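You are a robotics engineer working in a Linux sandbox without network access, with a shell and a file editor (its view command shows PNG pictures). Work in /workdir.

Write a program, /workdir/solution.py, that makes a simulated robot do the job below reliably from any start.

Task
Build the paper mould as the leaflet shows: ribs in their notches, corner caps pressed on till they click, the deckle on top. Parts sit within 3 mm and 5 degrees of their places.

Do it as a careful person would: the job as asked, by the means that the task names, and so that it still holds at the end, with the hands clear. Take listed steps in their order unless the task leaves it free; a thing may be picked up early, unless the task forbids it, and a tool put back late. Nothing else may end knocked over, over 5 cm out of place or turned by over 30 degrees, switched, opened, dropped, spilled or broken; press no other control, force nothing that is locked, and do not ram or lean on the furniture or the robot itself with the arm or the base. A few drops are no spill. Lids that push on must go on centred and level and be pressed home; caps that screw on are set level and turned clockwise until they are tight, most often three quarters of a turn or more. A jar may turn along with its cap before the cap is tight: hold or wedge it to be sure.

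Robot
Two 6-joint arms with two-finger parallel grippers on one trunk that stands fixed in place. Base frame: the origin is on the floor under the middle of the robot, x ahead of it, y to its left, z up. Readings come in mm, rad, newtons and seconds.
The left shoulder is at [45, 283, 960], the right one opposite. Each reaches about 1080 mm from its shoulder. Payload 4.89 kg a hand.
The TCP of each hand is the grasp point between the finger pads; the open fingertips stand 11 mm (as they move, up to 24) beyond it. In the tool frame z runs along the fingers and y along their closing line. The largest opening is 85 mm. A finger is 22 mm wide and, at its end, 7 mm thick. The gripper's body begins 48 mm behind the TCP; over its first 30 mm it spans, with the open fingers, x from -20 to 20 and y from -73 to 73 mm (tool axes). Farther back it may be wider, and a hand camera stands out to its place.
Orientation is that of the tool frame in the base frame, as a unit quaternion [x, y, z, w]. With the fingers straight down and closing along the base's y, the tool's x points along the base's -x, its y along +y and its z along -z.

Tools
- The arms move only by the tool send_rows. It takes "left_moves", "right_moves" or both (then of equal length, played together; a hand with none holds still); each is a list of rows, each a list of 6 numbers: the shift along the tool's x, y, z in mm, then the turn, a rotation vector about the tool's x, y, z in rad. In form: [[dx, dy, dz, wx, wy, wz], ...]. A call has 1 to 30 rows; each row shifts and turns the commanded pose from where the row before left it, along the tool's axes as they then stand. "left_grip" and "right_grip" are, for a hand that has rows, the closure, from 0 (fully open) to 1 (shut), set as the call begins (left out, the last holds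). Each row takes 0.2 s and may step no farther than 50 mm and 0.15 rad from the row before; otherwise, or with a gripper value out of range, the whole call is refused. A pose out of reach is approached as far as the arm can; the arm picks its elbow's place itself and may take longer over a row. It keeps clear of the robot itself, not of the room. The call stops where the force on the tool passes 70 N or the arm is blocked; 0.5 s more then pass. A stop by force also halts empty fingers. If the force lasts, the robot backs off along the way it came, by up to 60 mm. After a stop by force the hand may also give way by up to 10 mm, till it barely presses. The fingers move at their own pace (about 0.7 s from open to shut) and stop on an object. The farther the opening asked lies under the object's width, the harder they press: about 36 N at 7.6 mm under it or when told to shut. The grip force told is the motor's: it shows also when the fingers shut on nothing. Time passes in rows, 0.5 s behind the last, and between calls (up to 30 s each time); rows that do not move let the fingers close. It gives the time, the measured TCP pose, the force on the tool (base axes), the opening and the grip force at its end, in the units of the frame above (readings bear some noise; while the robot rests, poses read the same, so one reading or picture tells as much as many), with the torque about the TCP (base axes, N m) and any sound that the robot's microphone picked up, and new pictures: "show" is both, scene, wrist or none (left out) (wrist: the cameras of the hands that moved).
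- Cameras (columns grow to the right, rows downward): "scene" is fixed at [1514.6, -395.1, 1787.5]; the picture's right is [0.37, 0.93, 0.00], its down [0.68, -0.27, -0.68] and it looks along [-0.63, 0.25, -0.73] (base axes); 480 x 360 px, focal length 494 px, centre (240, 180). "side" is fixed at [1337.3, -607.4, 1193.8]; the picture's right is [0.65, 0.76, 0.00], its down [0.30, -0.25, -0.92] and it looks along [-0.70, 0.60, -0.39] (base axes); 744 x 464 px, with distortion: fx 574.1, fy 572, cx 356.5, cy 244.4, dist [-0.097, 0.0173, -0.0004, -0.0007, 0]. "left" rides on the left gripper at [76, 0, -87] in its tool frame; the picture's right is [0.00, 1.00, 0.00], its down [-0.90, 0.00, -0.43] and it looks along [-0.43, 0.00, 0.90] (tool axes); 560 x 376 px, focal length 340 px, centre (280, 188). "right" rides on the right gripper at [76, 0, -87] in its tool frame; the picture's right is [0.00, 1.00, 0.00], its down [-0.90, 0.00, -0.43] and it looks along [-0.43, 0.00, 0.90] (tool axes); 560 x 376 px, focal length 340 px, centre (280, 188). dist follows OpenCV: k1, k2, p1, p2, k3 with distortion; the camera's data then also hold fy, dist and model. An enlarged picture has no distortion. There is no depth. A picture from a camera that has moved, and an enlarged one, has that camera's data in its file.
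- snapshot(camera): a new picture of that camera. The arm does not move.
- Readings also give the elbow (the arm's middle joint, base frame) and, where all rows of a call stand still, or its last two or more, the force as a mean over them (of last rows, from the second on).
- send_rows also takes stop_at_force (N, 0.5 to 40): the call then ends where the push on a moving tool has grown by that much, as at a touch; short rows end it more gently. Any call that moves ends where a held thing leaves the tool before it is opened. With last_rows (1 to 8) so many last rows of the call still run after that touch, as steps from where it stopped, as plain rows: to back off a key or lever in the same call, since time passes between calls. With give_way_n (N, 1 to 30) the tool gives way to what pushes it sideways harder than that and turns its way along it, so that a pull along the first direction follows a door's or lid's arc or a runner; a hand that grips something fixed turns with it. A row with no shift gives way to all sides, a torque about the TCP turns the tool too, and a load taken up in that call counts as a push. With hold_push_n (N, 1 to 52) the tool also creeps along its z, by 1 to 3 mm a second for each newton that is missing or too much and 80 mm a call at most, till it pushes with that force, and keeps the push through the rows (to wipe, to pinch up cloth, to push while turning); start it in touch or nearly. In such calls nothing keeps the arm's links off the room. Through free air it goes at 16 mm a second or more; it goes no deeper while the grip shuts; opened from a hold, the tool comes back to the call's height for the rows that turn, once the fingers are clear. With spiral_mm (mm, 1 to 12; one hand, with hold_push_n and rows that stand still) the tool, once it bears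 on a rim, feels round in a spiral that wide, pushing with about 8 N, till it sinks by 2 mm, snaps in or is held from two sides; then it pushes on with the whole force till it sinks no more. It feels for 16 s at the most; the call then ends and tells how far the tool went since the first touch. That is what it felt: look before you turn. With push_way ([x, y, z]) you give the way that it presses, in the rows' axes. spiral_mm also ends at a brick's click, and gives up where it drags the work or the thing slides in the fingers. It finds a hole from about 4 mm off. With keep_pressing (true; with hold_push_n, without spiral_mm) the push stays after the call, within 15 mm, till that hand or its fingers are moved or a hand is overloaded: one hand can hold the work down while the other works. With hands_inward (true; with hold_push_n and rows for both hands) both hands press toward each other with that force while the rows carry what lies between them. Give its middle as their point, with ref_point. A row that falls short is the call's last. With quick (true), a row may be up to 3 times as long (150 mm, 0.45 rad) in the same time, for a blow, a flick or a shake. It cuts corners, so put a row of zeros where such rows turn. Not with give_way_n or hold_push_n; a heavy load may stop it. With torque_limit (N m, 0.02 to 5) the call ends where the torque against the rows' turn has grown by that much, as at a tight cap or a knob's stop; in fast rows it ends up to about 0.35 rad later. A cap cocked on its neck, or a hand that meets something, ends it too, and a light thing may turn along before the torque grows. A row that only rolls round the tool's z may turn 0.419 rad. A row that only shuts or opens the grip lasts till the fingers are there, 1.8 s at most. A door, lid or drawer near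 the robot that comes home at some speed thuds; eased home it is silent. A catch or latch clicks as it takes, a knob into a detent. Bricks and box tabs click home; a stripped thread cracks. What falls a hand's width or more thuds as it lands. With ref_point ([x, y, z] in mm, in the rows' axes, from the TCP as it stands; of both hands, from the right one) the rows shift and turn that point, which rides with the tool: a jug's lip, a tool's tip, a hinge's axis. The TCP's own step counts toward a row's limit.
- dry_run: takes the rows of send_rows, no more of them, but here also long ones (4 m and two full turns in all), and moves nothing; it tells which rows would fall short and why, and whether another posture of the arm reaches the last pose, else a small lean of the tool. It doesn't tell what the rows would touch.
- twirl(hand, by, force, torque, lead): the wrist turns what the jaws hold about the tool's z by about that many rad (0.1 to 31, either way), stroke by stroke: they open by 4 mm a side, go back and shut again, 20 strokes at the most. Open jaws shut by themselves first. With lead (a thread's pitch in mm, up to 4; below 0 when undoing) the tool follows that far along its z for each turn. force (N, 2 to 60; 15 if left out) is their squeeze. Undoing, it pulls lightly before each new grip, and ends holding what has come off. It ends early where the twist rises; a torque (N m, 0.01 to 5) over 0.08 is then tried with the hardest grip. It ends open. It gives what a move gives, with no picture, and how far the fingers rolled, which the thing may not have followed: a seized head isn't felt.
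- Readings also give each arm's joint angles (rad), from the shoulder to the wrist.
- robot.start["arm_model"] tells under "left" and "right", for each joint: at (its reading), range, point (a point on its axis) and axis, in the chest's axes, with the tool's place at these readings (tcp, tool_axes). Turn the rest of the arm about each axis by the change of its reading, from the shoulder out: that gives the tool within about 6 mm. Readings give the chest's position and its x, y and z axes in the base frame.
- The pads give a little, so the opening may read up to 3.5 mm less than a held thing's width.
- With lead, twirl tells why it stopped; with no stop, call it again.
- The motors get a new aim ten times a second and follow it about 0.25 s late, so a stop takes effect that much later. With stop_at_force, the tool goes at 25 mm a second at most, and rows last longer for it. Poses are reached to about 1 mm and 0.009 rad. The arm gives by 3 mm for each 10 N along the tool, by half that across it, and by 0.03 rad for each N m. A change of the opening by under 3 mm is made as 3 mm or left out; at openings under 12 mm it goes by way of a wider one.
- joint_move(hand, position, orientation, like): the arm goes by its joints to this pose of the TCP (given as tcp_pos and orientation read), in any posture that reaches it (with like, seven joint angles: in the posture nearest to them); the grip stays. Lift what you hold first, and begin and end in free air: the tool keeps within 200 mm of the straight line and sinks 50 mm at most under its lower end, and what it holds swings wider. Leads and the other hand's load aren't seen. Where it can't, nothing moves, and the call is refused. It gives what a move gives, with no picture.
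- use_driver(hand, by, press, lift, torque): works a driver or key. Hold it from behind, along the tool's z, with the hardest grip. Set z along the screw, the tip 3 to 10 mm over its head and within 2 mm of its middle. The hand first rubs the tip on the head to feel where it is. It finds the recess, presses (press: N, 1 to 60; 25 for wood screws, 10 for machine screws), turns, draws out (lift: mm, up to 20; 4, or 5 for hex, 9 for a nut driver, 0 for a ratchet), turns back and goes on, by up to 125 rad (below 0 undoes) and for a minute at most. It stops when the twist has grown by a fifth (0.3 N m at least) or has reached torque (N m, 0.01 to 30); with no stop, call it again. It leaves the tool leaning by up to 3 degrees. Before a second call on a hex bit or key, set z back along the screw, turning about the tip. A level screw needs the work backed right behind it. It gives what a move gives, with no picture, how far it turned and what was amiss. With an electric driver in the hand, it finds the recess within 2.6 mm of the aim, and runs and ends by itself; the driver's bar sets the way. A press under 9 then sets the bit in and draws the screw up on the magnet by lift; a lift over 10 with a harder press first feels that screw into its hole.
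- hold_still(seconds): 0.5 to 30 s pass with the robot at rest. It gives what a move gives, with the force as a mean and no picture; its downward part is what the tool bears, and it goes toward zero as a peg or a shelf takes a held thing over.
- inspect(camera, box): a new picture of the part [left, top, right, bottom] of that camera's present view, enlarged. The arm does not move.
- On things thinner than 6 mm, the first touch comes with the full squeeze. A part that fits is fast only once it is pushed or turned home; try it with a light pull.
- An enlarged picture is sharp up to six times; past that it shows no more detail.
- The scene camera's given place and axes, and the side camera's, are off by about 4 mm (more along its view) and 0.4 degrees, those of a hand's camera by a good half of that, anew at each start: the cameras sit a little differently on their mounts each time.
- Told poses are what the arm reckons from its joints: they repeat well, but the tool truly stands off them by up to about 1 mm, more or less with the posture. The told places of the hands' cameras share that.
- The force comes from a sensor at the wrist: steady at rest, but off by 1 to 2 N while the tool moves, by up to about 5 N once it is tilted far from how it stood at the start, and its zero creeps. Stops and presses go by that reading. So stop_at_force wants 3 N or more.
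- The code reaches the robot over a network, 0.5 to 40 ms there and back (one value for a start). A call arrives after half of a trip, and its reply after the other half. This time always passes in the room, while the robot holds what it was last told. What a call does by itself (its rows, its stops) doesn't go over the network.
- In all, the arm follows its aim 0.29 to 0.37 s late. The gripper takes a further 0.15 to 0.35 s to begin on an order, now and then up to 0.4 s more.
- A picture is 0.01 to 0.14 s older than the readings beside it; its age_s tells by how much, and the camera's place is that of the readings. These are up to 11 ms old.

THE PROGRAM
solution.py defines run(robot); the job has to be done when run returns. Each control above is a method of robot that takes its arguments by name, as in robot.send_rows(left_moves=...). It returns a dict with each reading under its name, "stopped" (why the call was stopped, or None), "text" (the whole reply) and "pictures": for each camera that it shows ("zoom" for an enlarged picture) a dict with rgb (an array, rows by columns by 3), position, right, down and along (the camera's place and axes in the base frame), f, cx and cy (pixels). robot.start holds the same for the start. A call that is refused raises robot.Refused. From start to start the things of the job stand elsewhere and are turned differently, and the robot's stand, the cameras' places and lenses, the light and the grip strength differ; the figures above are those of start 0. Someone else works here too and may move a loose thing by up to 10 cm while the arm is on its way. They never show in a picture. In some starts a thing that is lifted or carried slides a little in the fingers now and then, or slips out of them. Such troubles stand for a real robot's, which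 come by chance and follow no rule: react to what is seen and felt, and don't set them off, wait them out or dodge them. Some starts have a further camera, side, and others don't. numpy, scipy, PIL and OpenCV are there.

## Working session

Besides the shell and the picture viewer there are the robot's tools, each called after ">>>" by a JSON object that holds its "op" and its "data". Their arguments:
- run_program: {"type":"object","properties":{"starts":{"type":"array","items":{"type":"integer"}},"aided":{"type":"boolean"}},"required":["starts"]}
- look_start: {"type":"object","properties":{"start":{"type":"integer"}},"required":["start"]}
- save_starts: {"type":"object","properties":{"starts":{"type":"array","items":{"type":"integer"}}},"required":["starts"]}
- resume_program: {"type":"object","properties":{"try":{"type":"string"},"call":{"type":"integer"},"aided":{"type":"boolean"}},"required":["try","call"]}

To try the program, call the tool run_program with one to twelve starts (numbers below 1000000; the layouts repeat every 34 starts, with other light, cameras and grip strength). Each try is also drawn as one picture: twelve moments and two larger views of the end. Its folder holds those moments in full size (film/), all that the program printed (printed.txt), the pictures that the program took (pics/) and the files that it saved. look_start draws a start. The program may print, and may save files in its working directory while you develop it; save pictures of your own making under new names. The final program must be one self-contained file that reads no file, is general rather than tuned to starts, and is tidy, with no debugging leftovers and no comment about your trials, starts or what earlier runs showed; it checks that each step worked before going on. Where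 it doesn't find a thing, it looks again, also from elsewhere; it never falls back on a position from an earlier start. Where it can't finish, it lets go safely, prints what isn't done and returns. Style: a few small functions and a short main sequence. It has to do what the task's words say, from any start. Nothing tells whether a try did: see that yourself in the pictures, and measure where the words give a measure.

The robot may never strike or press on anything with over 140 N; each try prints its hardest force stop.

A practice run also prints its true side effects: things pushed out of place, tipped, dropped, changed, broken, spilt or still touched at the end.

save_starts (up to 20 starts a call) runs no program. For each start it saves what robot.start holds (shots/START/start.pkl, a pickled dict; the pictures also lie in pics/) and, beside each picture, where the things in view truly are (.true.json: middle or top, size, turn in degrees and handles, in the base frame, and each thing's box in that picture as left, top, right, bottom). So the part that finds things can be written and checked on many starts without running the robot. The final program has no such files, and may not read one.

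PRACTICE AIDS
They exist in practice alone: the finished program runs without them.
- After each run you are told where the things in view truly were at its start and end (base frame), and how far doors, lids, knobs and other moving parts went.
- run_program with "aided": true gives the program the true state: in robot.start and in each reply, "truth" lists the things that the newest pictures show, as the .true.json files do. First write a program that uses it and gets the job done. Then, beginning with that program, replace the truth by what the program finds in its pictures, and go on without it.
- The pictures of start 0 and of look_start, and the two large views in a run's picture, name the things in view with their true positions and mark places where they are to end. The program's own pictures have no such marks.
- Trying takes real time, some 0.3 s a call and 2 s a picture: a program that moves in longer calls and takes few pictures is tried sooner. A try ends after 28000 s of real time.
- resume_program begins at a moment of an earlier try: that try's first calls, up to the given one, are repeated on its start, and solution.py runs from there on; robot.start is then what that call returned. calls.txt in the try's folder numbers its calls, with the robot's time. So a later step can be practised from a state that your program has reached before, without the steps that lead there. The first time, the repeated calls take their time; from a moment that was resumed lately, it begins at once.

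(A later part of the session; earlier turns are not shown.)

```bash
cd /workdir; wc -l src/*.py dev/wrap.py; cat src/a_geom.py src/b_fit.py
```

```text
  209 src/a_geom.py
  164 src/b_fit.py
  148 src/b_gfind.py
  191 src/c_arm.py
  186 src/d_bench.py
  394 src/e_handle.py
  310 src/f_main.py
   53 dev/wrap.py
 1655 total
"""Builds the paper mould: two side rails, two end rails, four ribs, screen, four caps, deckle.

All parts are found with the hand cameras. Before a part is set down, it and its seat are measured
in the same pictures, so that the errors of arm and camera cancel. Units: mm, rad, N.
"""
import itertools
from functools import partial

import cv2
import numpy as np
from scipy.spatial.transform import Rotation

UP = np.array([0.0, 0.0, 1.0])


class Trouble(Exception):
    """A step did not work out."""


# ---------------------------------------------------------------- poses (4 x 4 matrices)

def shifted(x=0.0, y=0.0, z=0.0):
    pose = np.eye(4)
    pose[:3, 3] = x, y, z
    return pose


def turned(x=0.0, y=0.0, z=0.0):
    pose = np.eye(4)
    pose[:3, :3] = Rotation.from_rotvec([x, y, z]).as_matrix()
    return pose


def stepped(step):
    """The pose of a shift and a rotation vector."""
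    return shifted(*step[:3]) @ turned(*step[3:])


def step_between(a, b):
    """The shift and rotation vector, in a's axes, that lead from a to b."""
    d = np.linalg.inv(a) @ b
    return np.r_[d[:3, 3], Rotation.from_matrix(d[:3, :3]).as_rotvec()]


def lying(x, y, z, yaw):
    return shifted(x, y, z) @ turned(z=yaw)


def raised(pose, height):
    return shifted(z=height) @ pose


def yaw_of(pose):
    return np.arctan2(pose[1, 0], pose[0, 0])


def levelled(pose):
    return lying(*pose[:3, 3], yaw_of(pose))


def apply(pose, points):
    """The points as moved by the pose, or by each of several poses."""
    moved = np.asarray(points, float) @ np.swapaxes(pose[..., :3, :3], -1, -2)
    return moved + (pose[:3, 3] if pose.ndim == 2 else pose[:, None, :3, 3])


def unit(v):
    return v / np.maximum(np.linalg.norm(v, axis=-1, keepdims=True), 1e-9)


FINGERS_DOWN = turned(y=np.pi)


# ---------------------------------------------------------------- shapes of the parts

def box(x0, x1, y0, y1, z0, z1):
    return np.array([[x0, y0, z0], [x1, y1, z1]], float)


def box_distance(points, boxes):
    """Distance of each point to the nearest box, negative inside."""
    out = np.maximum(boxes[:, 0] - points[..., None, :], points[..., None, :] - boxes[:, 1])
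    return (np.linalg.norm(np.maximum(out, 0), axis=-1) + np.minimum(out.max(-1), 0)).min(-1)


class Shape:
    """A solid made of boxes and upright posts (x, y, radius, foot, top), with rims (x, y, z, radius).

    Its origin is under its middle and its length lies along x.
    """

    def __init__(self, boxes=(), posts=(), rims=()):
        self.posts = list(posts)
        self.boxes = np.array(boxes, float).reshape(-1, 2, 3)
        cores = [box(x - r, x + r, y - r, y + r, z0, z1) for x, y, r, z0, z1 in posts]
        self.solid = np.array(list(boxes) + cores)
        self.half = np.abs(self.solid[:, :, :2]).max((0, 1))
        edges = [self._box_edges(b) for b in self.boxes] + [self._rim_edges(*rim) for rim in rims]
        self.edges = np.vstack(edges)
        self.rank = (np.arange(len(self.edges)) * 0.618034) % 1

    def _box_edges(self, b):
        """Points and directions, a millimetre apart, where this box gives the solid an edge."""
        found = []
        for axis, i, j in itertools.product(range(3), (0, 1), (0, 1)):
            u, v = (axis + 1) % 3, (axis + 2) % 3
            along = np.arange(b[0, axis] + 1, b[1, axis] - 0.9)
            edge = np.zeros((len(along), 6))
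            edge[:, axis], edge[:, u], edge[:, v], edge[:, 3 + axis] = along, b[i, u], b[j, v], 1
            around = [s * np.eye(3)[u] + t * np.eye(3)[v] for s in (-0.1, 0.1) for t in (-0.1, 0.1)]
            filled = sum(box_distance(edge[:, :3] + d, self.boxes) <= 0 for d in around)
            found.append(edge[filled == 1])
        return np.vstack(found)

    @staticmethod
    def _rim_edges(x, y, z, radius):
        a = np.linspace(0, 2 * np.pi, int(12 * radius), endpoint=False)
        c, s = np.cos(a), np.sin(a)
        return np.c_[x + radius * c, y + radius * s, z + 0 * a, -s, c, 0 * a]

    def outline(self, eye, density):
        """That share of the edge points, with the flanks and near feet of the posts as seen from the eye."""
        found = [self.edges[self.rank < density]]
        for x, y, radius, z0, z1 in self.posts:
            to_eye = eye[:2] - (x, y)
            off = np.linalg.norm(to_eye)
            if off > 4 * radius:
                foot = self._rim_edges(x, y, z0, radius)[::int(np.ceil(1.5 / density))]
                found.append(foot[(foot[:, :2] - (x, y)) @ to_eye > 0.3 * radius * off])
                z = np.arange(z0 + 1, z1 - 0.5, 0.7 / min(density, 1))
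                for side in (-1, 1):
                    a = np.arctan2(to_eye[1], to_eye[0]) + side * np.arccos(radius / off)
                    flank = np.tile([x + radius * np.cos(a), y + radius * np.sin(a), 0, 0, 0, 1], (len(z), 1))
                    flank[:, 2] = z
                    found.append(flank)
        return np.vstack(found)


PIN_X, PIN_Y = 94.0, 69.0
CORNERS = [(sx * PIN_X, sy * PIN_Y) for sx in (-1, 1) for sy in (-1, 1)]
NOTCHES = (-51.0, -17.0, 17.0, 51.0)
NOTCH_FLOOR, FRAME_HEIGHT, PIN_TOP, SCREEN_THICKNESS = 8.0, 22.0, 34.0, 2.5
MAT_THICKNESS, REST_HEIGHT, CAP_HEIGHT = 2.0, 16.0, 15.5


def side_rail_shape():
    """Its notches open towards +y."""
    cuts = [-82.5] + [x + d for x in NOTCHES for d in (-4.4, 4.4)] + [82.5]
    teeth = [box(a, b, -1, 11, NOTCH_FLOOR, 22) for a, b in zip(cuts[::2], cuts[1::2])]
    body = [box(-82.5, 82.5, -11, -1, 0, 22), box(-82.5, 82.5, -1, 11, 0, NOTCH_FLOOR),
            box(-105, -82.5, -11, 11, 0, 11), box(82.5, 105, -11, 11, 0, 11)]
    return Shape(body + teeth, posts=[(x, 0, 3, 11, 31) for x in (-PIN_X, PIN_X)],
                 rims=[(x, 0, PIN_TOP, 1.8) for x in (-PIN_X, PIN_X)])


SHAPES = {
    "mat": Shape([box(-125, 125, -100, 100, MAT_THICKNESS - 0.7, MAT_THICKNESS)]),
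    "screen": Shape([box(-105, 105, -80, 80, 0, SCREEN_THICKNESS)],
                    rims=[(x, y, SCREEN_THICKNESS, 3.5) for x, y in CORNERS]),
    "deckle": Shape([box(-105, 105, -80, -58, 0, 13), box(-105, 105, 58, 80, 0, 13),
                     box(-105, -83, -58, 58, 0, 13), box(83, 105, -58, 58, 0, 13)],
                    rims=[(x, y, 13, 7.5) for x, y in CORNERS]),
    "side rail": side_rail_shape(),
    "end rail": Shape([box(-80, 80, -11, 11, 11, 22), box(-57.5, 57.5, -11, 11, 0, 11)],
                      rims=[(x, 0, 22, 3.5) for x in (-PIN_Y, PIN_Y)]),
    "rib": Shape([box(-68.5, 68.5, -4, 4, 0, 14)]),
    "cap": Shape(posts=[(0, 0, 6.5, 0, 11)], rims=[(0, 0, CAP_HEIGHT, 4.0)]),
    "pin": Shape(posts=[(0, 0, 3, -1, 6.5)], rims=[(0, 0, PIN_TOP - FRAME_HEIGHT - SCREEN_THICKNESS, 1.8)]),
}


class Thing:
    def __init__(self, kind, pose):
        self.kind, self.shape, self.pose = kind, SHAPES[kind], pose

    @property
    def place(self):
        return self.pose[:3, 3]

    @property
    def radius(self):
        return np.linalg.norm(self.shape.half)

    @property
    def outline(self):
        """Points along its edges."""
        return apply(self.pose, self.shape.edges[self.shape.rank < max(0.1, 12 / len(self.shape.rank)), :3])

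    def distance(self, points):
        return box_distance(apply(np.linalg.inv(self.pose), points), self.shape.solid)

    def plan_distance(self, points):
        """Distance as seen from above."""
        return box_distance(apply(np.linalg.inv(levelled(self.pose)), points)[..., :2], self.shape.solid[:, :, :2])


def fingertip_reach(gap):
    """How far the fingertips stand beyond the TCP at this opening."""
    return np.interp(gap, [0, 22, 34, 50, 68, 85], [24, 24, 23, 20.6, 16.7, 11])


def finger_boxes(gap):
    """Pads, finger backs and knuckles in the tool's frame."""
    tip, y = fingertip_reach(gap), gap / 2
    one = np.array([box(-11, 11, y, y + 8, tip - 38, tip), box(-8, 8, y, y + 15, tip - 44, tip - 5),
                    box(-15, 15, y, y + 29, -60, tip - 40)])
    other = one.copy()
    other[:, :, 1] = -one[:, ::-1, 1]
    return np.vstack([one, other])


# ---------------------------------------------------------------- fitting shapes to pictures

def camera_pose(picture):
    pose = shifted(*picture["position"])
    axes = np.column_stack([picture[k] for k in ("right", "down", "along")])
    pose[:3, :3] = Rotation.from_matrix(axes).as_matrix()
    return pose


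class View:
    """A picture from a hand's camera, with the tool's pose and opening at that time."""

    def __init__(self, picture, arm):
        self.arm, self.tool, self.gap = arm, arm.pose, arm.gap
        self.f, self.centre = picture["f"], np.array([picture["cx"], picture["cy"]]) - 0.5
        self.rgb = cv2.GaussianBlur(np.asarray(picture["rgb"], np.float32), (0, 0), 0.8)
        self.size = np.array(self.rgb.shape[1::-1])

    @property
    def camera(self):
        return self.tool @ self.arm.mount

    def project(self, points):
        local = apply(np.linalg.inv(self.camera), points)
        return self.centre + self.f * local[..., :2] / np.maximum(local[..., 2:], 1.0)

    def inside(self, pixels, margin=0.0):
        return np.all((pixels >= margin) & (pixels <= self.size - 1 - margin), axis=-1)

    def hides(self, pose, boxes, points):
        """Which points lie behind these boxes."""
        back = np.linalg.inv(pose)
        eye, ends = apply(back, self.camera[:3, 3]), apply(back, points)
        rays = (ends - eye) * (1 - 0.3 / np.linalg.norm(ends - eye, axis=1, keepdims=True)) + 1e-9
        a, b = (boxes[:, 0] - eye) / rays[:, None], (boxes[:, 1] - eye) / rays[:, None]
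        near, far = np.minimum(a, b).max(2), np.maximum(a, b).min(2)
        return ((near < far) & (near < 1) & (far > 0)).any(1)

    def behind_fingers(self, points, margin=1.0):
        return self.hides(self.tool, finger_boxes(self.gap) + [[-margin], [margin]], points)

    def shows(self, points, things):
        """Which points are in the picture, hidden neither by the fingers nor by these things."""
        shown = self.inside(self.project(points), 4) & ~self.behind_fingers(points)
        for thing in things:
            if shown.any() and np.linalg.norm(points - thing.place, axis=1).min() < thing.radius + 70:
                shown[shown] = ~self.hides(thing.pose, thing.shape.solid + [[-0.9], [0.9]], points[shown])
        return shown

    def colours(self, pixels):
        maps = np.float32(pixels).reshape(len(pixels), -1, 2)
        return cv2.remap(self.rgb, maps[..., 0], maps[..., 1], cv2.INTER_LINEAR, borderMode=cv2.BORDER_REPLICATE)


class Edges:
    """The edge points of a thing that one view shows, and the picture's contrast across them."""

    def __init__(self, thing, view, others=()):
        self.thing, self.view = thing, view
        eye = apply(np.linalg.inv(thing.pose), view.camera[:3, 3])
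        edges = thing.shape.outline(eye, view.f / np.linalg.norm(eye) / 4)
        edges = edges[view.shows(apply(thing.pose, edges[:, :3]), [other for other in others if other is not thing])]
        hidden = view.hides(thing.pose, thing.shape.boxes, apply(thing.pose, edges[:, :3]))
        self.points, self.ways = edges[~hidden, :3], edges[~hidden, 3:]

    def measure(self, reach, pivot=None):
        """Samples the contrast up to reach (mm) either side, and how the edges move with the poses."""
        view, pivot = self.view, self.thing.pose if pivot is None else pivot
        to_camera = np.linalg.inv(view.camera) @ self.thing.pose
        local = apply(to_camera, self.points)
        planes = np.cross(local, self.ways @ to_camera[:3, :3].T)
        planes /= np.linalg.norm(planes[:, :2], axis=1, keepdims=True)
        normals, push = planes[:, :2], planes * view.f / local[:, 2:]
        self.by_mount = -np.c_[push, np.cross(local, push)]
        to_pivot = np.linalg.inv(pivot) @ view.camera
        push = push @ to_pivot[:3, :3].T
        self.by_pose = np.c_[push, np.cross(apply(to_pivot, local), push)]
        self.scale = view.f / np.median(local[:, 2])
        self.reach = max(2.5, reach * self.scale)
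        self.offsets = np.arange(-int(self.reach) - 2, int(self.reach) + 3.0)
        line = view.project(apply(self.thing.pose, self.points))[:, None] + self.offsets[:, None] * normals[:, None]
        along = normals[:, None, ::-1] * [1.3, -1.3]
        colour = sum(view.colours(line + k * along) for k in (-1, 0, 1)) / 3
        slope = np.gradient(colour, axis=1)
        grey = slope.mean(2, keepdims=True)
        change = np.sqrt(grey[..., 0] ** 2 + 1.5 * ((slope - grey) ** 2).sum(2))
        self.contrast = change / (40 + colour.mean((1, 2))[:, None])

    def nearest(self):
        """For each point, the offset (px) of the likeliest edge in the picture and its weight."""
        c = self.contrast
        left, mid, right = c[:, :-2], c[:, 1:-1], c[:, 2:]
        worth = ((mid >= left) & (mid > right)) * mid * np.exp(-1.5 * (self.offsets[1:-1] / self.reach) ** 2)
        at = np.arange(len(c)), worth.argmax(1)
        fraction = (right[at] - left[at]) / np.maximum(4 * mid[at] - 2 * left[at] - 2 * right[at], 1e-6)
        weight = (worth[at] > 0) * mid[at] ** 2 / (mid[at] ** 2 + 0.03 ** 2)
        return self.offsets[1:-1][at[1]] + np.clip(fraction, -1, 1), weight

    def equations(self):
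        offset, weight = self.nearest()
        weight = weight / (1 + (offset / max(0.7, 0.4 * self.reach)) ** 2) ** 2
        return offset, weight * min(0.3, 45 / len(weight))

    def score(self, steps, blur):
        """How much contrast the edges would meet after each of these steps of the pose."""
        c = cv2.dilate(np.float32(self.contrast ** 2 / (self.contrast ** 2 + 0.05 ** 2)),
                       np.ones((1, 2 * int(blur * self.scale) + 1), np.uint8))
        at = np.rint(np.float32(steps) @ np.float32(self.by_pose.T) - self.offsets[0]).astype(np.int32)
        return c[np.arange(len(c)), np.clip(at, 0, len(self.offsets) - 1)].sum(1)


def edges_in(things, views, others):
    found = [Edges(thing, view, others) for thing in things for view in views]
    return [e for e in found if len(e.points) >= 6]


def support(edges):
    """The share of the edge points that have an edge in the picture just where they should."""
    shares = []
    for e in edges:
        e.measure(0.5)
        offset, weight = e.nearest()
        shares.append((weight > 0.2) & (np.abs(offset) < max(0.9, 0.35 * e.scale)))
    return float(np.concatenate(shares).mean()) if shares else 0.0


def move_together(things, pivot, step):
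    """Moves the things as one body, by a step in the pivot's axes; gives the moved pivot."""
    moved = pivot @ stepped(step)
    for thing in things:
        thing.pose = moved @ np.linalg.inv(pivot) @ thing.pose
    return moved


def search(things, views, others, reach, axes=(0, 1, 5), pivot=None):
    """Moves the things as one, by up to reach along or about these axes, to where they fit best."""
    edges, pivot = edges_in(things, views, others), things[0].pose if pivot is None else pivot
    if not edges:
        return
    steps = np.zeros((13 ** len(axes), 6))
    steps[:, axes] = list(itertools.product(np.linspace(-reach, reach, 13), repeat=len(axes)))
    worth = 1 - 0.02 * (steps ** 2).sum(1) / reach ** 2
    steps[:, 3:] /= max(things[0].radius, 40)
    for e in edges:
        e.measure(2 * reach, pivot)
    worth *= sum(e.score(steps, reach / 10) for e in edges)
    move_together(things, pivot, steps[worth.argmax()])


def fit(things, views, others, spread, reaches=(1.5, 1.0, 0.6, 0.4), pivot=None):
    """Refines the pose of things that move as one, known to within spread; gives the support."""
    edges, pivot = edges_in(things, views, others), things[0].pose if pivot is None else pivot
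    prior, start = np.diag(1 / np.square(spread)), pivot
    for reach in reaches if edges else ():
        lhs, rhs = prior.copy(), -prior @ step_between(start, pivot)
        for e in edges:
            e.measure(reach, pivot)
            offset, weight = e.equations()
            lhs += e.by_pose.T * weight @ e.by_pose
            rhs += e.by_pose.T * weight @ offset
        pivot = move_together(things, pivot, np.linalg.solve(lhs, rhs))
    return support(edges)
```

```bash
cd /workdir; cat src/b_gfind.py src/c_arm.py
```

```text
def calibrate(things, views, others=(), reaches=(12, 9, 7, 5, 3, 2, 1.5, 1, 1)):
    """Adjusts the cameras' mounts together with the poses of these level things."""
    arms = list(dict.fromkeys(view.arm for view in views))
    spread = np.concatenate([[3, 3, 3, 0.006, 0.006, 0.006]] * len(arms) + [[9, 9, 5, 0.001, 0.001, 0.1]] * len(things))
    edges = edges_in(things, views, others)
    starts = [arm.told_mount for arm in arms] + [thing.pose for thing in things]
    for reach in reaches:
        poses = [arm.mount for arm in arms] + [thing.pose for thing in things]
        lhs = np.diag(1 / spread ** 2)
        rhs = -lhs @ np.concatenate([step_between(a, b) for a, b in zip(starts, poses)])
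        for e in edges:
            e.measure(reach)
            offset, weight = e.equations()
            effect = np.zeros((len(offset), len(poses), 6))
            effect[:, arms.index(e.view.arm)] = e.by_mount
            effect[:, len(arms) + things.index(e.thing)] = e.by_pose
            effect = effect.reshape(len(offset), -1)
            lhs += 0.6 * effect.T * weight @ effect
            rhs += 0.6 * effect.T * weight @ offset
        steps = np.linalg.solve(lhs, rhs).reshape(-1, 6)
        for arm, step in zip(arms, steps):
            arm.mount = arm.mount @ stepped(step)
        for thing, step in zip(things, steps[len(arms):]):
            thing.pose = thing.pose @ stepped(step)
    return support(edges)


# ---------------------------------------------------------------- finding things on the table

def warmth(colours):
    return (colours[..., 0] - colours[..., 2]) / (colours[..., 0] + colours[..., 2] + 0.15)


def ramp(values, low, high):
    return np.clip((values - low) / (high - low), 0, 1)


def is_table(colours):
    return ramp(warmth(colours), 0.09, 0.04) * ramp(colours[..., 1], 0.4, 0.6)


def is_mat(colours):
    return ramp(colours[..., 1], 0.85, 0.7) * ramp(warmth(colours), 0.22, 0.16)


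def is_paper(colours):
    return ramp(colours[..., 0], 1.1, 1.3) * ramp(warmth(colours), 0.08, 0.12) * ramp(warmth(colours), 0.28, 0.24)


def is_part(colours):
    """Wood, copper and brass, and the glints on them."""
    return np.maximum(ramp(warmth(colours), 0.14, 0.26), ramp(colours[..., 0], 1.25, 1.4) * ramp(warmth(colours), 0.06, 0.1))


class Plan:
    """A level slice of the room, coloured from several views (1, 1, 1 is the table's blue)."""

    CELL = 2.0

    def __init__(self, views, centre, half):
        x, y = np.meshgrid(*[np.arange(c - h, c + h, self.CELL) for c, h in zip(centre, half)])
        self.points = np.dstack([x, y, np.full_like(x, centre[2])])
        self.layers = []
        for view in views:
            pixels = view.project(self.points)
            seen = view.inside(pixels)
            seen[seen] = ~view.behind_fingers(self.points[seen], 4.0)
            self.layers.append((seen, view.colours(pixels) / view.arm.table_blue))

    def field(self, test):
        """How well each cell passes the colour test in most of the views that show it."""
        values = np.sort([np.where(seen, test(colours), 2) for seen, colours in self.layers], axis=0)
        rank = ((values < 2).sum(0) * 0.3).astype(int)
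        return np.float32(np.take_along_axis(values, rank[None], 0)[0] % 2)

    def matches(self, pattern, radius, inner, outer, count, sweep=np.pi):
        """The best places (score, x, y, yaw) for a pattern, which tells where each field should be high."""
        size = int((radius + 10) / self.CELL)
        cells = np.dstack(np.meshgrid(*[np.arange(-size, size + 1) * self.CELL] * 2))
        turns = np.linspace(-sweep / 2, sweep / 2, max(1, int(sweep * radius / 5)), endpoint=False)
        best, turn, found = np.zeros_like(inner), np.zeros_like(inner), []
        for yaw in turns:
            under, around = (cv2.filter2D(field, -1, k / k.sum(), borderType=cv2.BORDER_CONSTANT)
                             for field, k in zip((inner, outer), np.float32(pattern(cells @ turned(z=yaw)[:2, :2]))))
            turn[under * around ** 2 > best] = yaw
            best = np.maximum(best, under * around ** 2)
        for _ in range(count):
            at = np.unravel_index(best.argmax(), best.shape)
            found.append((best[at], *self.points[at][:2], turn[at]))
            local = (self.points - self.points[at]) @ turned(z=turn[at])[:3, :2]
            best[np.hypot(local[..., 0] / (10 + radius), local[..., 1] / 10) < 1] = 0
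        return found


def outline_pattern(boxes):
    def pattern(cells):
        off = box_distance(cells, boxes[:, :, :2])
        ends = 1 + 2 * (np.abs(cells[..., 0]) > boxes[:, 1, 0].max() - 8)
        return ramp(off, 0, -2) * ends, ramp(off, 1, 3) * ramp(off, 9, 7) * ends
    return pattern


def leaflet_pattern(cells):
    """Paper along the leaflet's lower edge, with table before it and beside it."""
    x, y = np.abs(cells[..., 0]), cells[..., 1]
    return (x < 210) & (y > 0) & (y < 24), ((x < 210) & (y < 0) & (y > -8)) | ((x > 220) & (x < 270) & (y > 0) & (y < 24))


LYING_SPREAD = [3, 3, 1.0, 0.03, 0.008, 0.05]


def best_views(thing, views, count=3):
    """The views that show the thing nearest and most fully."""
    points = thing.outline
    shown = [(view.inside(view.project(points), 6) & ~view.behind_fingers(points)).mean() for view in views]
    worth = [share ** 2 * view.f / np.linalg.norm(view.camera[:3, 3] - thing.place) for share, view in zip(shown, views)]
    return [views[i] for i in np.argsort(worth)[::-1][:count] if shown[i] > 0.3]


def recognise(kind, pose, views, others):
    """Fits a part of this kind at about this pose, either way round; gives its support and the part."""
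    trials = []
    for flip in (0, np.pi) if kind == "side rail" else (0,):
        thing = Thing(kind, pose @ turned(z=flip))
        chosen = best_views(thing, views)
        search([thing], chosen, others, 3.0, (0, 1) if kind == "cap" else (0, 1, 5))
        trials.append((fit([thing], chosen, others, LYING_SPREAD, (2, 1.5, 1, 0.6)), thing))
    return max(trials, key=lambda trial: trial[0])


def find_parts(kinds, plan, views, known, table):
    """Looks in the plan for one part of each listed kind, the largest first."""
    seen, found = plan.field(is_part), []
    for kind in [kind for kind in SHAPES if kind in kinds]:
        off = np.min([thing.plan_distance(plan.points) for thing in known + found] + [seen + 99], axis=0)
        warm, free = np.float32(seen * (off > 2)), np.float32(np.maximum(1 - seen, off < 4))
        shape, wanted = SHAPES[kind], kinds.count(kind)
        places = plan.matches(outline_pattern(shape.solid), np.linalg.norm(shape.half), warm, free,
                              wanted + (8 if kind == "cap" else 3), 0 if kind == "cap" else np.pi)
        height = table + (REST_HEIGHT if kind == "screen" else 0.7)
        trials = [(score, *recognise(kind, lying(x, y, height, yaw), views, known + found))
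                  for score, x, y, yaw in places if score > 0.45]
        DEBUG('trials', kind, trials)
        trials = sorted([t for t in trials if t[0] * t[1] > 0.42], key=lambda t: -t[0] * t[1])
        found += [thing for _, _, thing in trials[:wanted]]
    return found


# ---------------------------------------------------------------- the arms

UPPER_ARM, FOREARM, WRIST_OFFSET, WRIST_LINK, HAND_LENGTH = 425.0, 392.0, 134.0, 100.0, 242.0
ROLL_LIMIT = 2.95
HAND_BALLS = np.array([[0, 0, -190, 48], [0, 0, -130, 45], [0, 45, -60, 26], [0, -45, -60, 26],
                       [76, 0, -92, 26], [0, 45, -5, 18], [0, -45, -5, 18]], float)
TRAVEL_HEIGHT = 80.0


def glide(a, b, pace, long_way=False, count=1):
    """Poses from a to b, at most pace mm apart; the tool tilts and turns about the upright evenly on the way."""
    change = b @ np.linalg.inv(a)
    axis = np.cross(UP, change[:3, 2])
    tilt = unit(axis) * np.arctan2(np.linalg.norm(axis), change[2, 2])
    turn = yaw_of(turned(*-tilt) @ change)
    tilt = tilt @ turned(z=turn)[:3, :3]
    turn -= long_way * np.copysign(2 * np.pi, turn)
    way = b[:3, 3] - a[:3, 3]
    count = max(count, int(np.ceil(np.linalg.norm(way) / pace)),
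                int(np.ceil((abs(turn) + np.linalg.norm(tilt)) / min(0.14, max(pace, 12) / 200))))
    t = np.arange(1, count + 1)[:, None] / count
    poses = np.tile(np.eye(4), (count, 1, 1))
    poses[:, :3, :3] = (Rotation.from_rotvec(t * turn * UP) * Rotation.from_rotvec(t * tilt)
                        * Rotation.from_matrix(a[:3, :3])).as_matrix()
    poses[:, :3, 3] = a[:3, 3] + t * way
    return list(poses)


class Arm:
    """One arm: its readings, the pose it was last told (aim), its camera and its reach."""

    def __init__(self, bench, side):
        self.bench, self.side, self.sign = bench, side, 1 if side == "left" else -1
        start = bench.robot.start
        model = start["arm_model"][side]
        self.base = np.add(model["point"][0], start["chest position"])
        self.read(start)
        self.aim = self.pose
        tool = self.pose.copy()
        tool[:3, :3] = Rotation.from_matrix(np.transpose(model["tool_axes"])).as_matrix()
        self.told_mount = np.linalg.inv(tool) @ camera_pose(start["pictures"][side])
        self.mount = self.told_mount
        self.held = self.grip = self.origin = self.table_blue = None
        self.home, self.parked = shifted(330, self.sign * 500, bench.table + 370) @ FINGERS_DOWN, False

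    @property
    def load(self):
        """The pose of the held part."""
        return self.pose @ np.linalg.inv(self.grip)

    def read(self, reply):
        self.pose = shifted(*reply[self.side + "_tcp_pos"])
        self.pose[:3, :3] = Rotation.from_quat(reply[self.side + "_orientation"]).as_matrix()
        self.gap = reply[self.side + "_finger_gap"]
        self.force = np.array(reply[self.side + "_wrist_force"])

    def view(self, around=None, zoom=3.0):
        """Takes a picture, or an enlarged one around a point."""
        robot = self.bench.robot
        if around is None:
            picture = robot.snapshot(camera=self.side)["pictures"][self.side]
        else:
            whole = View(robot.start["pictures"][self.side], self)
            half = np.rint(whole.size / zoom / 2)
            middle = np.rint(np.clip(whole.project(around), half, whole.size - half))
            frame = [int(v) for v in np.r_[middle - half, middle + half]]
            picture = robot.inspect(camera=self.side, box=frame)["pictures"]["zoom"]
        self.pose = self.pose.copy()
        self.pose[:3, :3] = (camera_pose(picture) @ np.linalg.inv(self.told_mount))[:3, :3]
        return View(picture, self)

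    def posture(self, poses):
        """For each pose: spare reach, the last joint's angle, and the arm as balls (x, y, z, radius)."""
        poses = np.asarray(poses)
        ahead, back = poses[:, :3, 2], -poses[:, :3, 0]
        wrist = poses[:, :3, 3] - HAND_LENGTH * ahead - self.base
        inward = -self.sign * WRIST_OFFSET
        heading = (np.arctan2(wrist[:, 1], wrist[:, 0])
                   - np.arcsin(np.clip(inward / np.hypot(wrist[:, 0], wrist[:, 1]), -1, 1)))
        out = np.c_[np.cos(heading), np.sin(heading), 0 * heading]
        across = np.cross(UP, out)
        link = unit(np.cross(ahead, across))
        roll = np.arctan2((np.cross(link, back) * ahead).sum(1), (link * back).sum(1))
        end = wrist - WRIST_LINK * link - inward * across
        forward, span = (end * out).sum(1), np.linalg.norm(end, axis=1)
        lift = np.arctan2(end[:, 2], forward) + np.arccos(np.clip(
            (UPPER_ARM ** 2 + span ** 2 - FOREARM ** 2) / (2 * UPPER_ARM * span), -1, 1))
        elbow = UPPER_ARM * (np.cos(lift)[:, None] * out + np.sin(lift)[:, None] * UP)
        joints = [(elbow + (end - elbow) * t, 50) for t in (0.2, 0.4, 0.6, 0.8)]
        joints += [(end, 62), (end + inward * across, 58), (wrist, 55)]
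        balls = [np.c_[self.base + centre, np.full(len(poses), radius)] for centre, radius in joints]
        balls += [np.c_[poses[:, :3] @ np.r_[ball[:3], 1], np.full(len(poses), ball[3])] for ball in HAND_BALLS]
        spare = np.minimum(UPPER_ARM + FOREARM - span, np.minimum(span - 150, forward - 60))
        return spare, roll, np.stack(balls, 1)

    def can_take(self, poses, spare=10.0):
        """Which of these poses are in reach, with the arm clear of the leaflet and of what lies about."""
        left, roll, balls = self.posture(poses)
        low = (balls[:, :-2, 2] - balls[:, :-2, 3]).min(1) < self.bench.table + 12
        gap = (self.bench.leaflet_gap(balls[..., :3]) - balls[..., 3]).min(1)
        if self.held:
            load = Thing(self.held.kind, np.linalg.inv(self.grip)).outline
            gap = np.minimum(gap, self.bench.leaflet_gap(apply(np.asarray(poses), load)).min(1))
        return (left > spare) & (np.abs(roll) < ROLL_LIMIT) & ~low & (gap > 6)

    def leg(self, a, b, pace, long_way=False):
        """The poses from a to b, or None if the arm cannot pass through them."""
        if np.allclose(a, b) and not long_way:
            return []
        poses = glide(a, b, pace, long_way)
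        smooth = np.abs(np.diff(self.posture([a] + poses)[1])).max() < 1
        return poses if smooth and self.can_take(poses, 3).all() else None

    def stops_over(self, pose):
        """The pose lifted over the top of all parts, and further stops that are higher or nearer the shoulder."""
        top = raised(pose, max(0, self.bench.table + TRAVEL_HEIGHT - pose[2, 3]))
        inward = unit((self.base - top[:3, 3]) * [1, 1, 0])
        stops = [shifted(*tuck * inward + rise * UP) @ top for rise in (0, 80, 250) for tuck in (0, 120, 260, -120)]
        return top, [stop for stop in stops if self.leg(top, stop, 45.0) is not None]

    def route(self, goal, pace):
        """Poses that lead up, across and down to the goal, by the shortest way that the arm can take."""
        (first, outs), (last, ins) = self.stops_over(self.aim), self.stops_over(goal)
        ways = [([first, a, b, last], long_way) for a in outs for b in ins for long_way in (False, True)]
        ways.sort(key=lambda way: np.linalg.norm(np.diff(way[0], axis=0)[:, :3, 3], axis=1).sum() + 150 * way[1])
        for (_, a, b, _), long_way in ways:
            across = self.leg(a, b, pace, long_way)
            if across is not None:
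                ends = [glide(p, q, pace) if not np.allclose(p, q) else []
                        for p, q in ((self.aim, first), (first, a), (b, last), (last, goal))]
                return ends[0] + ends[1] + across + ends[2] + ends[3]
        return None

    def rows(self, poses):
        steps = [step_between(a, b) for a, b in zip([self.aim] + poses, poses)]
        return [[float(v) for v in step] for step in steps]

    def follow(self, poses, **options):
        """Plays the poses; gives the reason if a call was stopped."""
        for i in range(0, len(poses), 30):
            stopped = self.bench.send({self: poses[i:i + 30]}, **options)
            if stopped:
                return stopped
        return None

    def travel(self, goal, pace=45.0, together=False):
        """Goes to the goal over the top of all parts, once the other arm is out of the way."""
        for other in self.bench.arms:
            if other is not self and not other.parked and not together:
                other.park()
        poses = self.route(goal, pace)
        if poses is None and goal is not self.home:
            self.park()
            poses = self.route(goal, pace)
        self.parked = False
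        stopped = "it finds no way" if poses is None else self.follow(poses)
        if stopped:
            raise Trouble(f"the {self.side} arm did not get to {goal[:3, 3].round()}: {stopped}")

    def catch_up(self):
        """In free air, takes over the way that the tool has crept under a push."""
        self.aim = self.pose

    def slide(self, goal, pace=20.0, **options):
        return self.follow(glide(self.aim, goal, pace), **options)

    def rise(self, height, pace=20.0, **options):
        return self.slide(raised(self.aim, height), pace, **options)

    def set_gap(self, gap):
        self.bench.send({self: [self.aim]}, **{self.side + "_grip": float(np.clip(1 - gap / 85, 0, 1))})

    def park(self):
        self.travel(self.home, together=True)
        self.parked = True

    def outlook(self, point, distance, towards=UP):
        """The best pose from which the camera sees the point from about this way, and its cost."""
        looks = []
        for lean, way, roll in itertools.product((0, 0.2, 0.44, 0.7), range(8), range(12)):
            if lean or not way:
                camera = turned(*(lean * np.array([np.cos(way * np.pi / 4), np.sin(way * np.pi / 4), 0])))
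                looks.append(camera @ turned(z=roll * np.pi / 6) @ FINGERS_DOWN @ shifted(z=-distance))
        looks = shifted(*point) @ turned(*np.cross(UP, towards)) @ np.array(looks)
        poses = looks @ np.linalg.inv(self.mount)
        change = Rotation.from_matrix(self.aim[:3, :3].T @ poses[:, :3, :3]).magnitude()
        cost = np.arccos(np.clip(-looks[:, :3, 2] @ towards, -1, 1)) + 0.08 * change + 0.4 * (1 + poses[:, 2, 2])
        cost[~self.can_take(poses, 15) | (poses[:, 2, 3] < self.bench.table + 85)] = np.inf
        return poses[cost.argmin()], cost.min()
```

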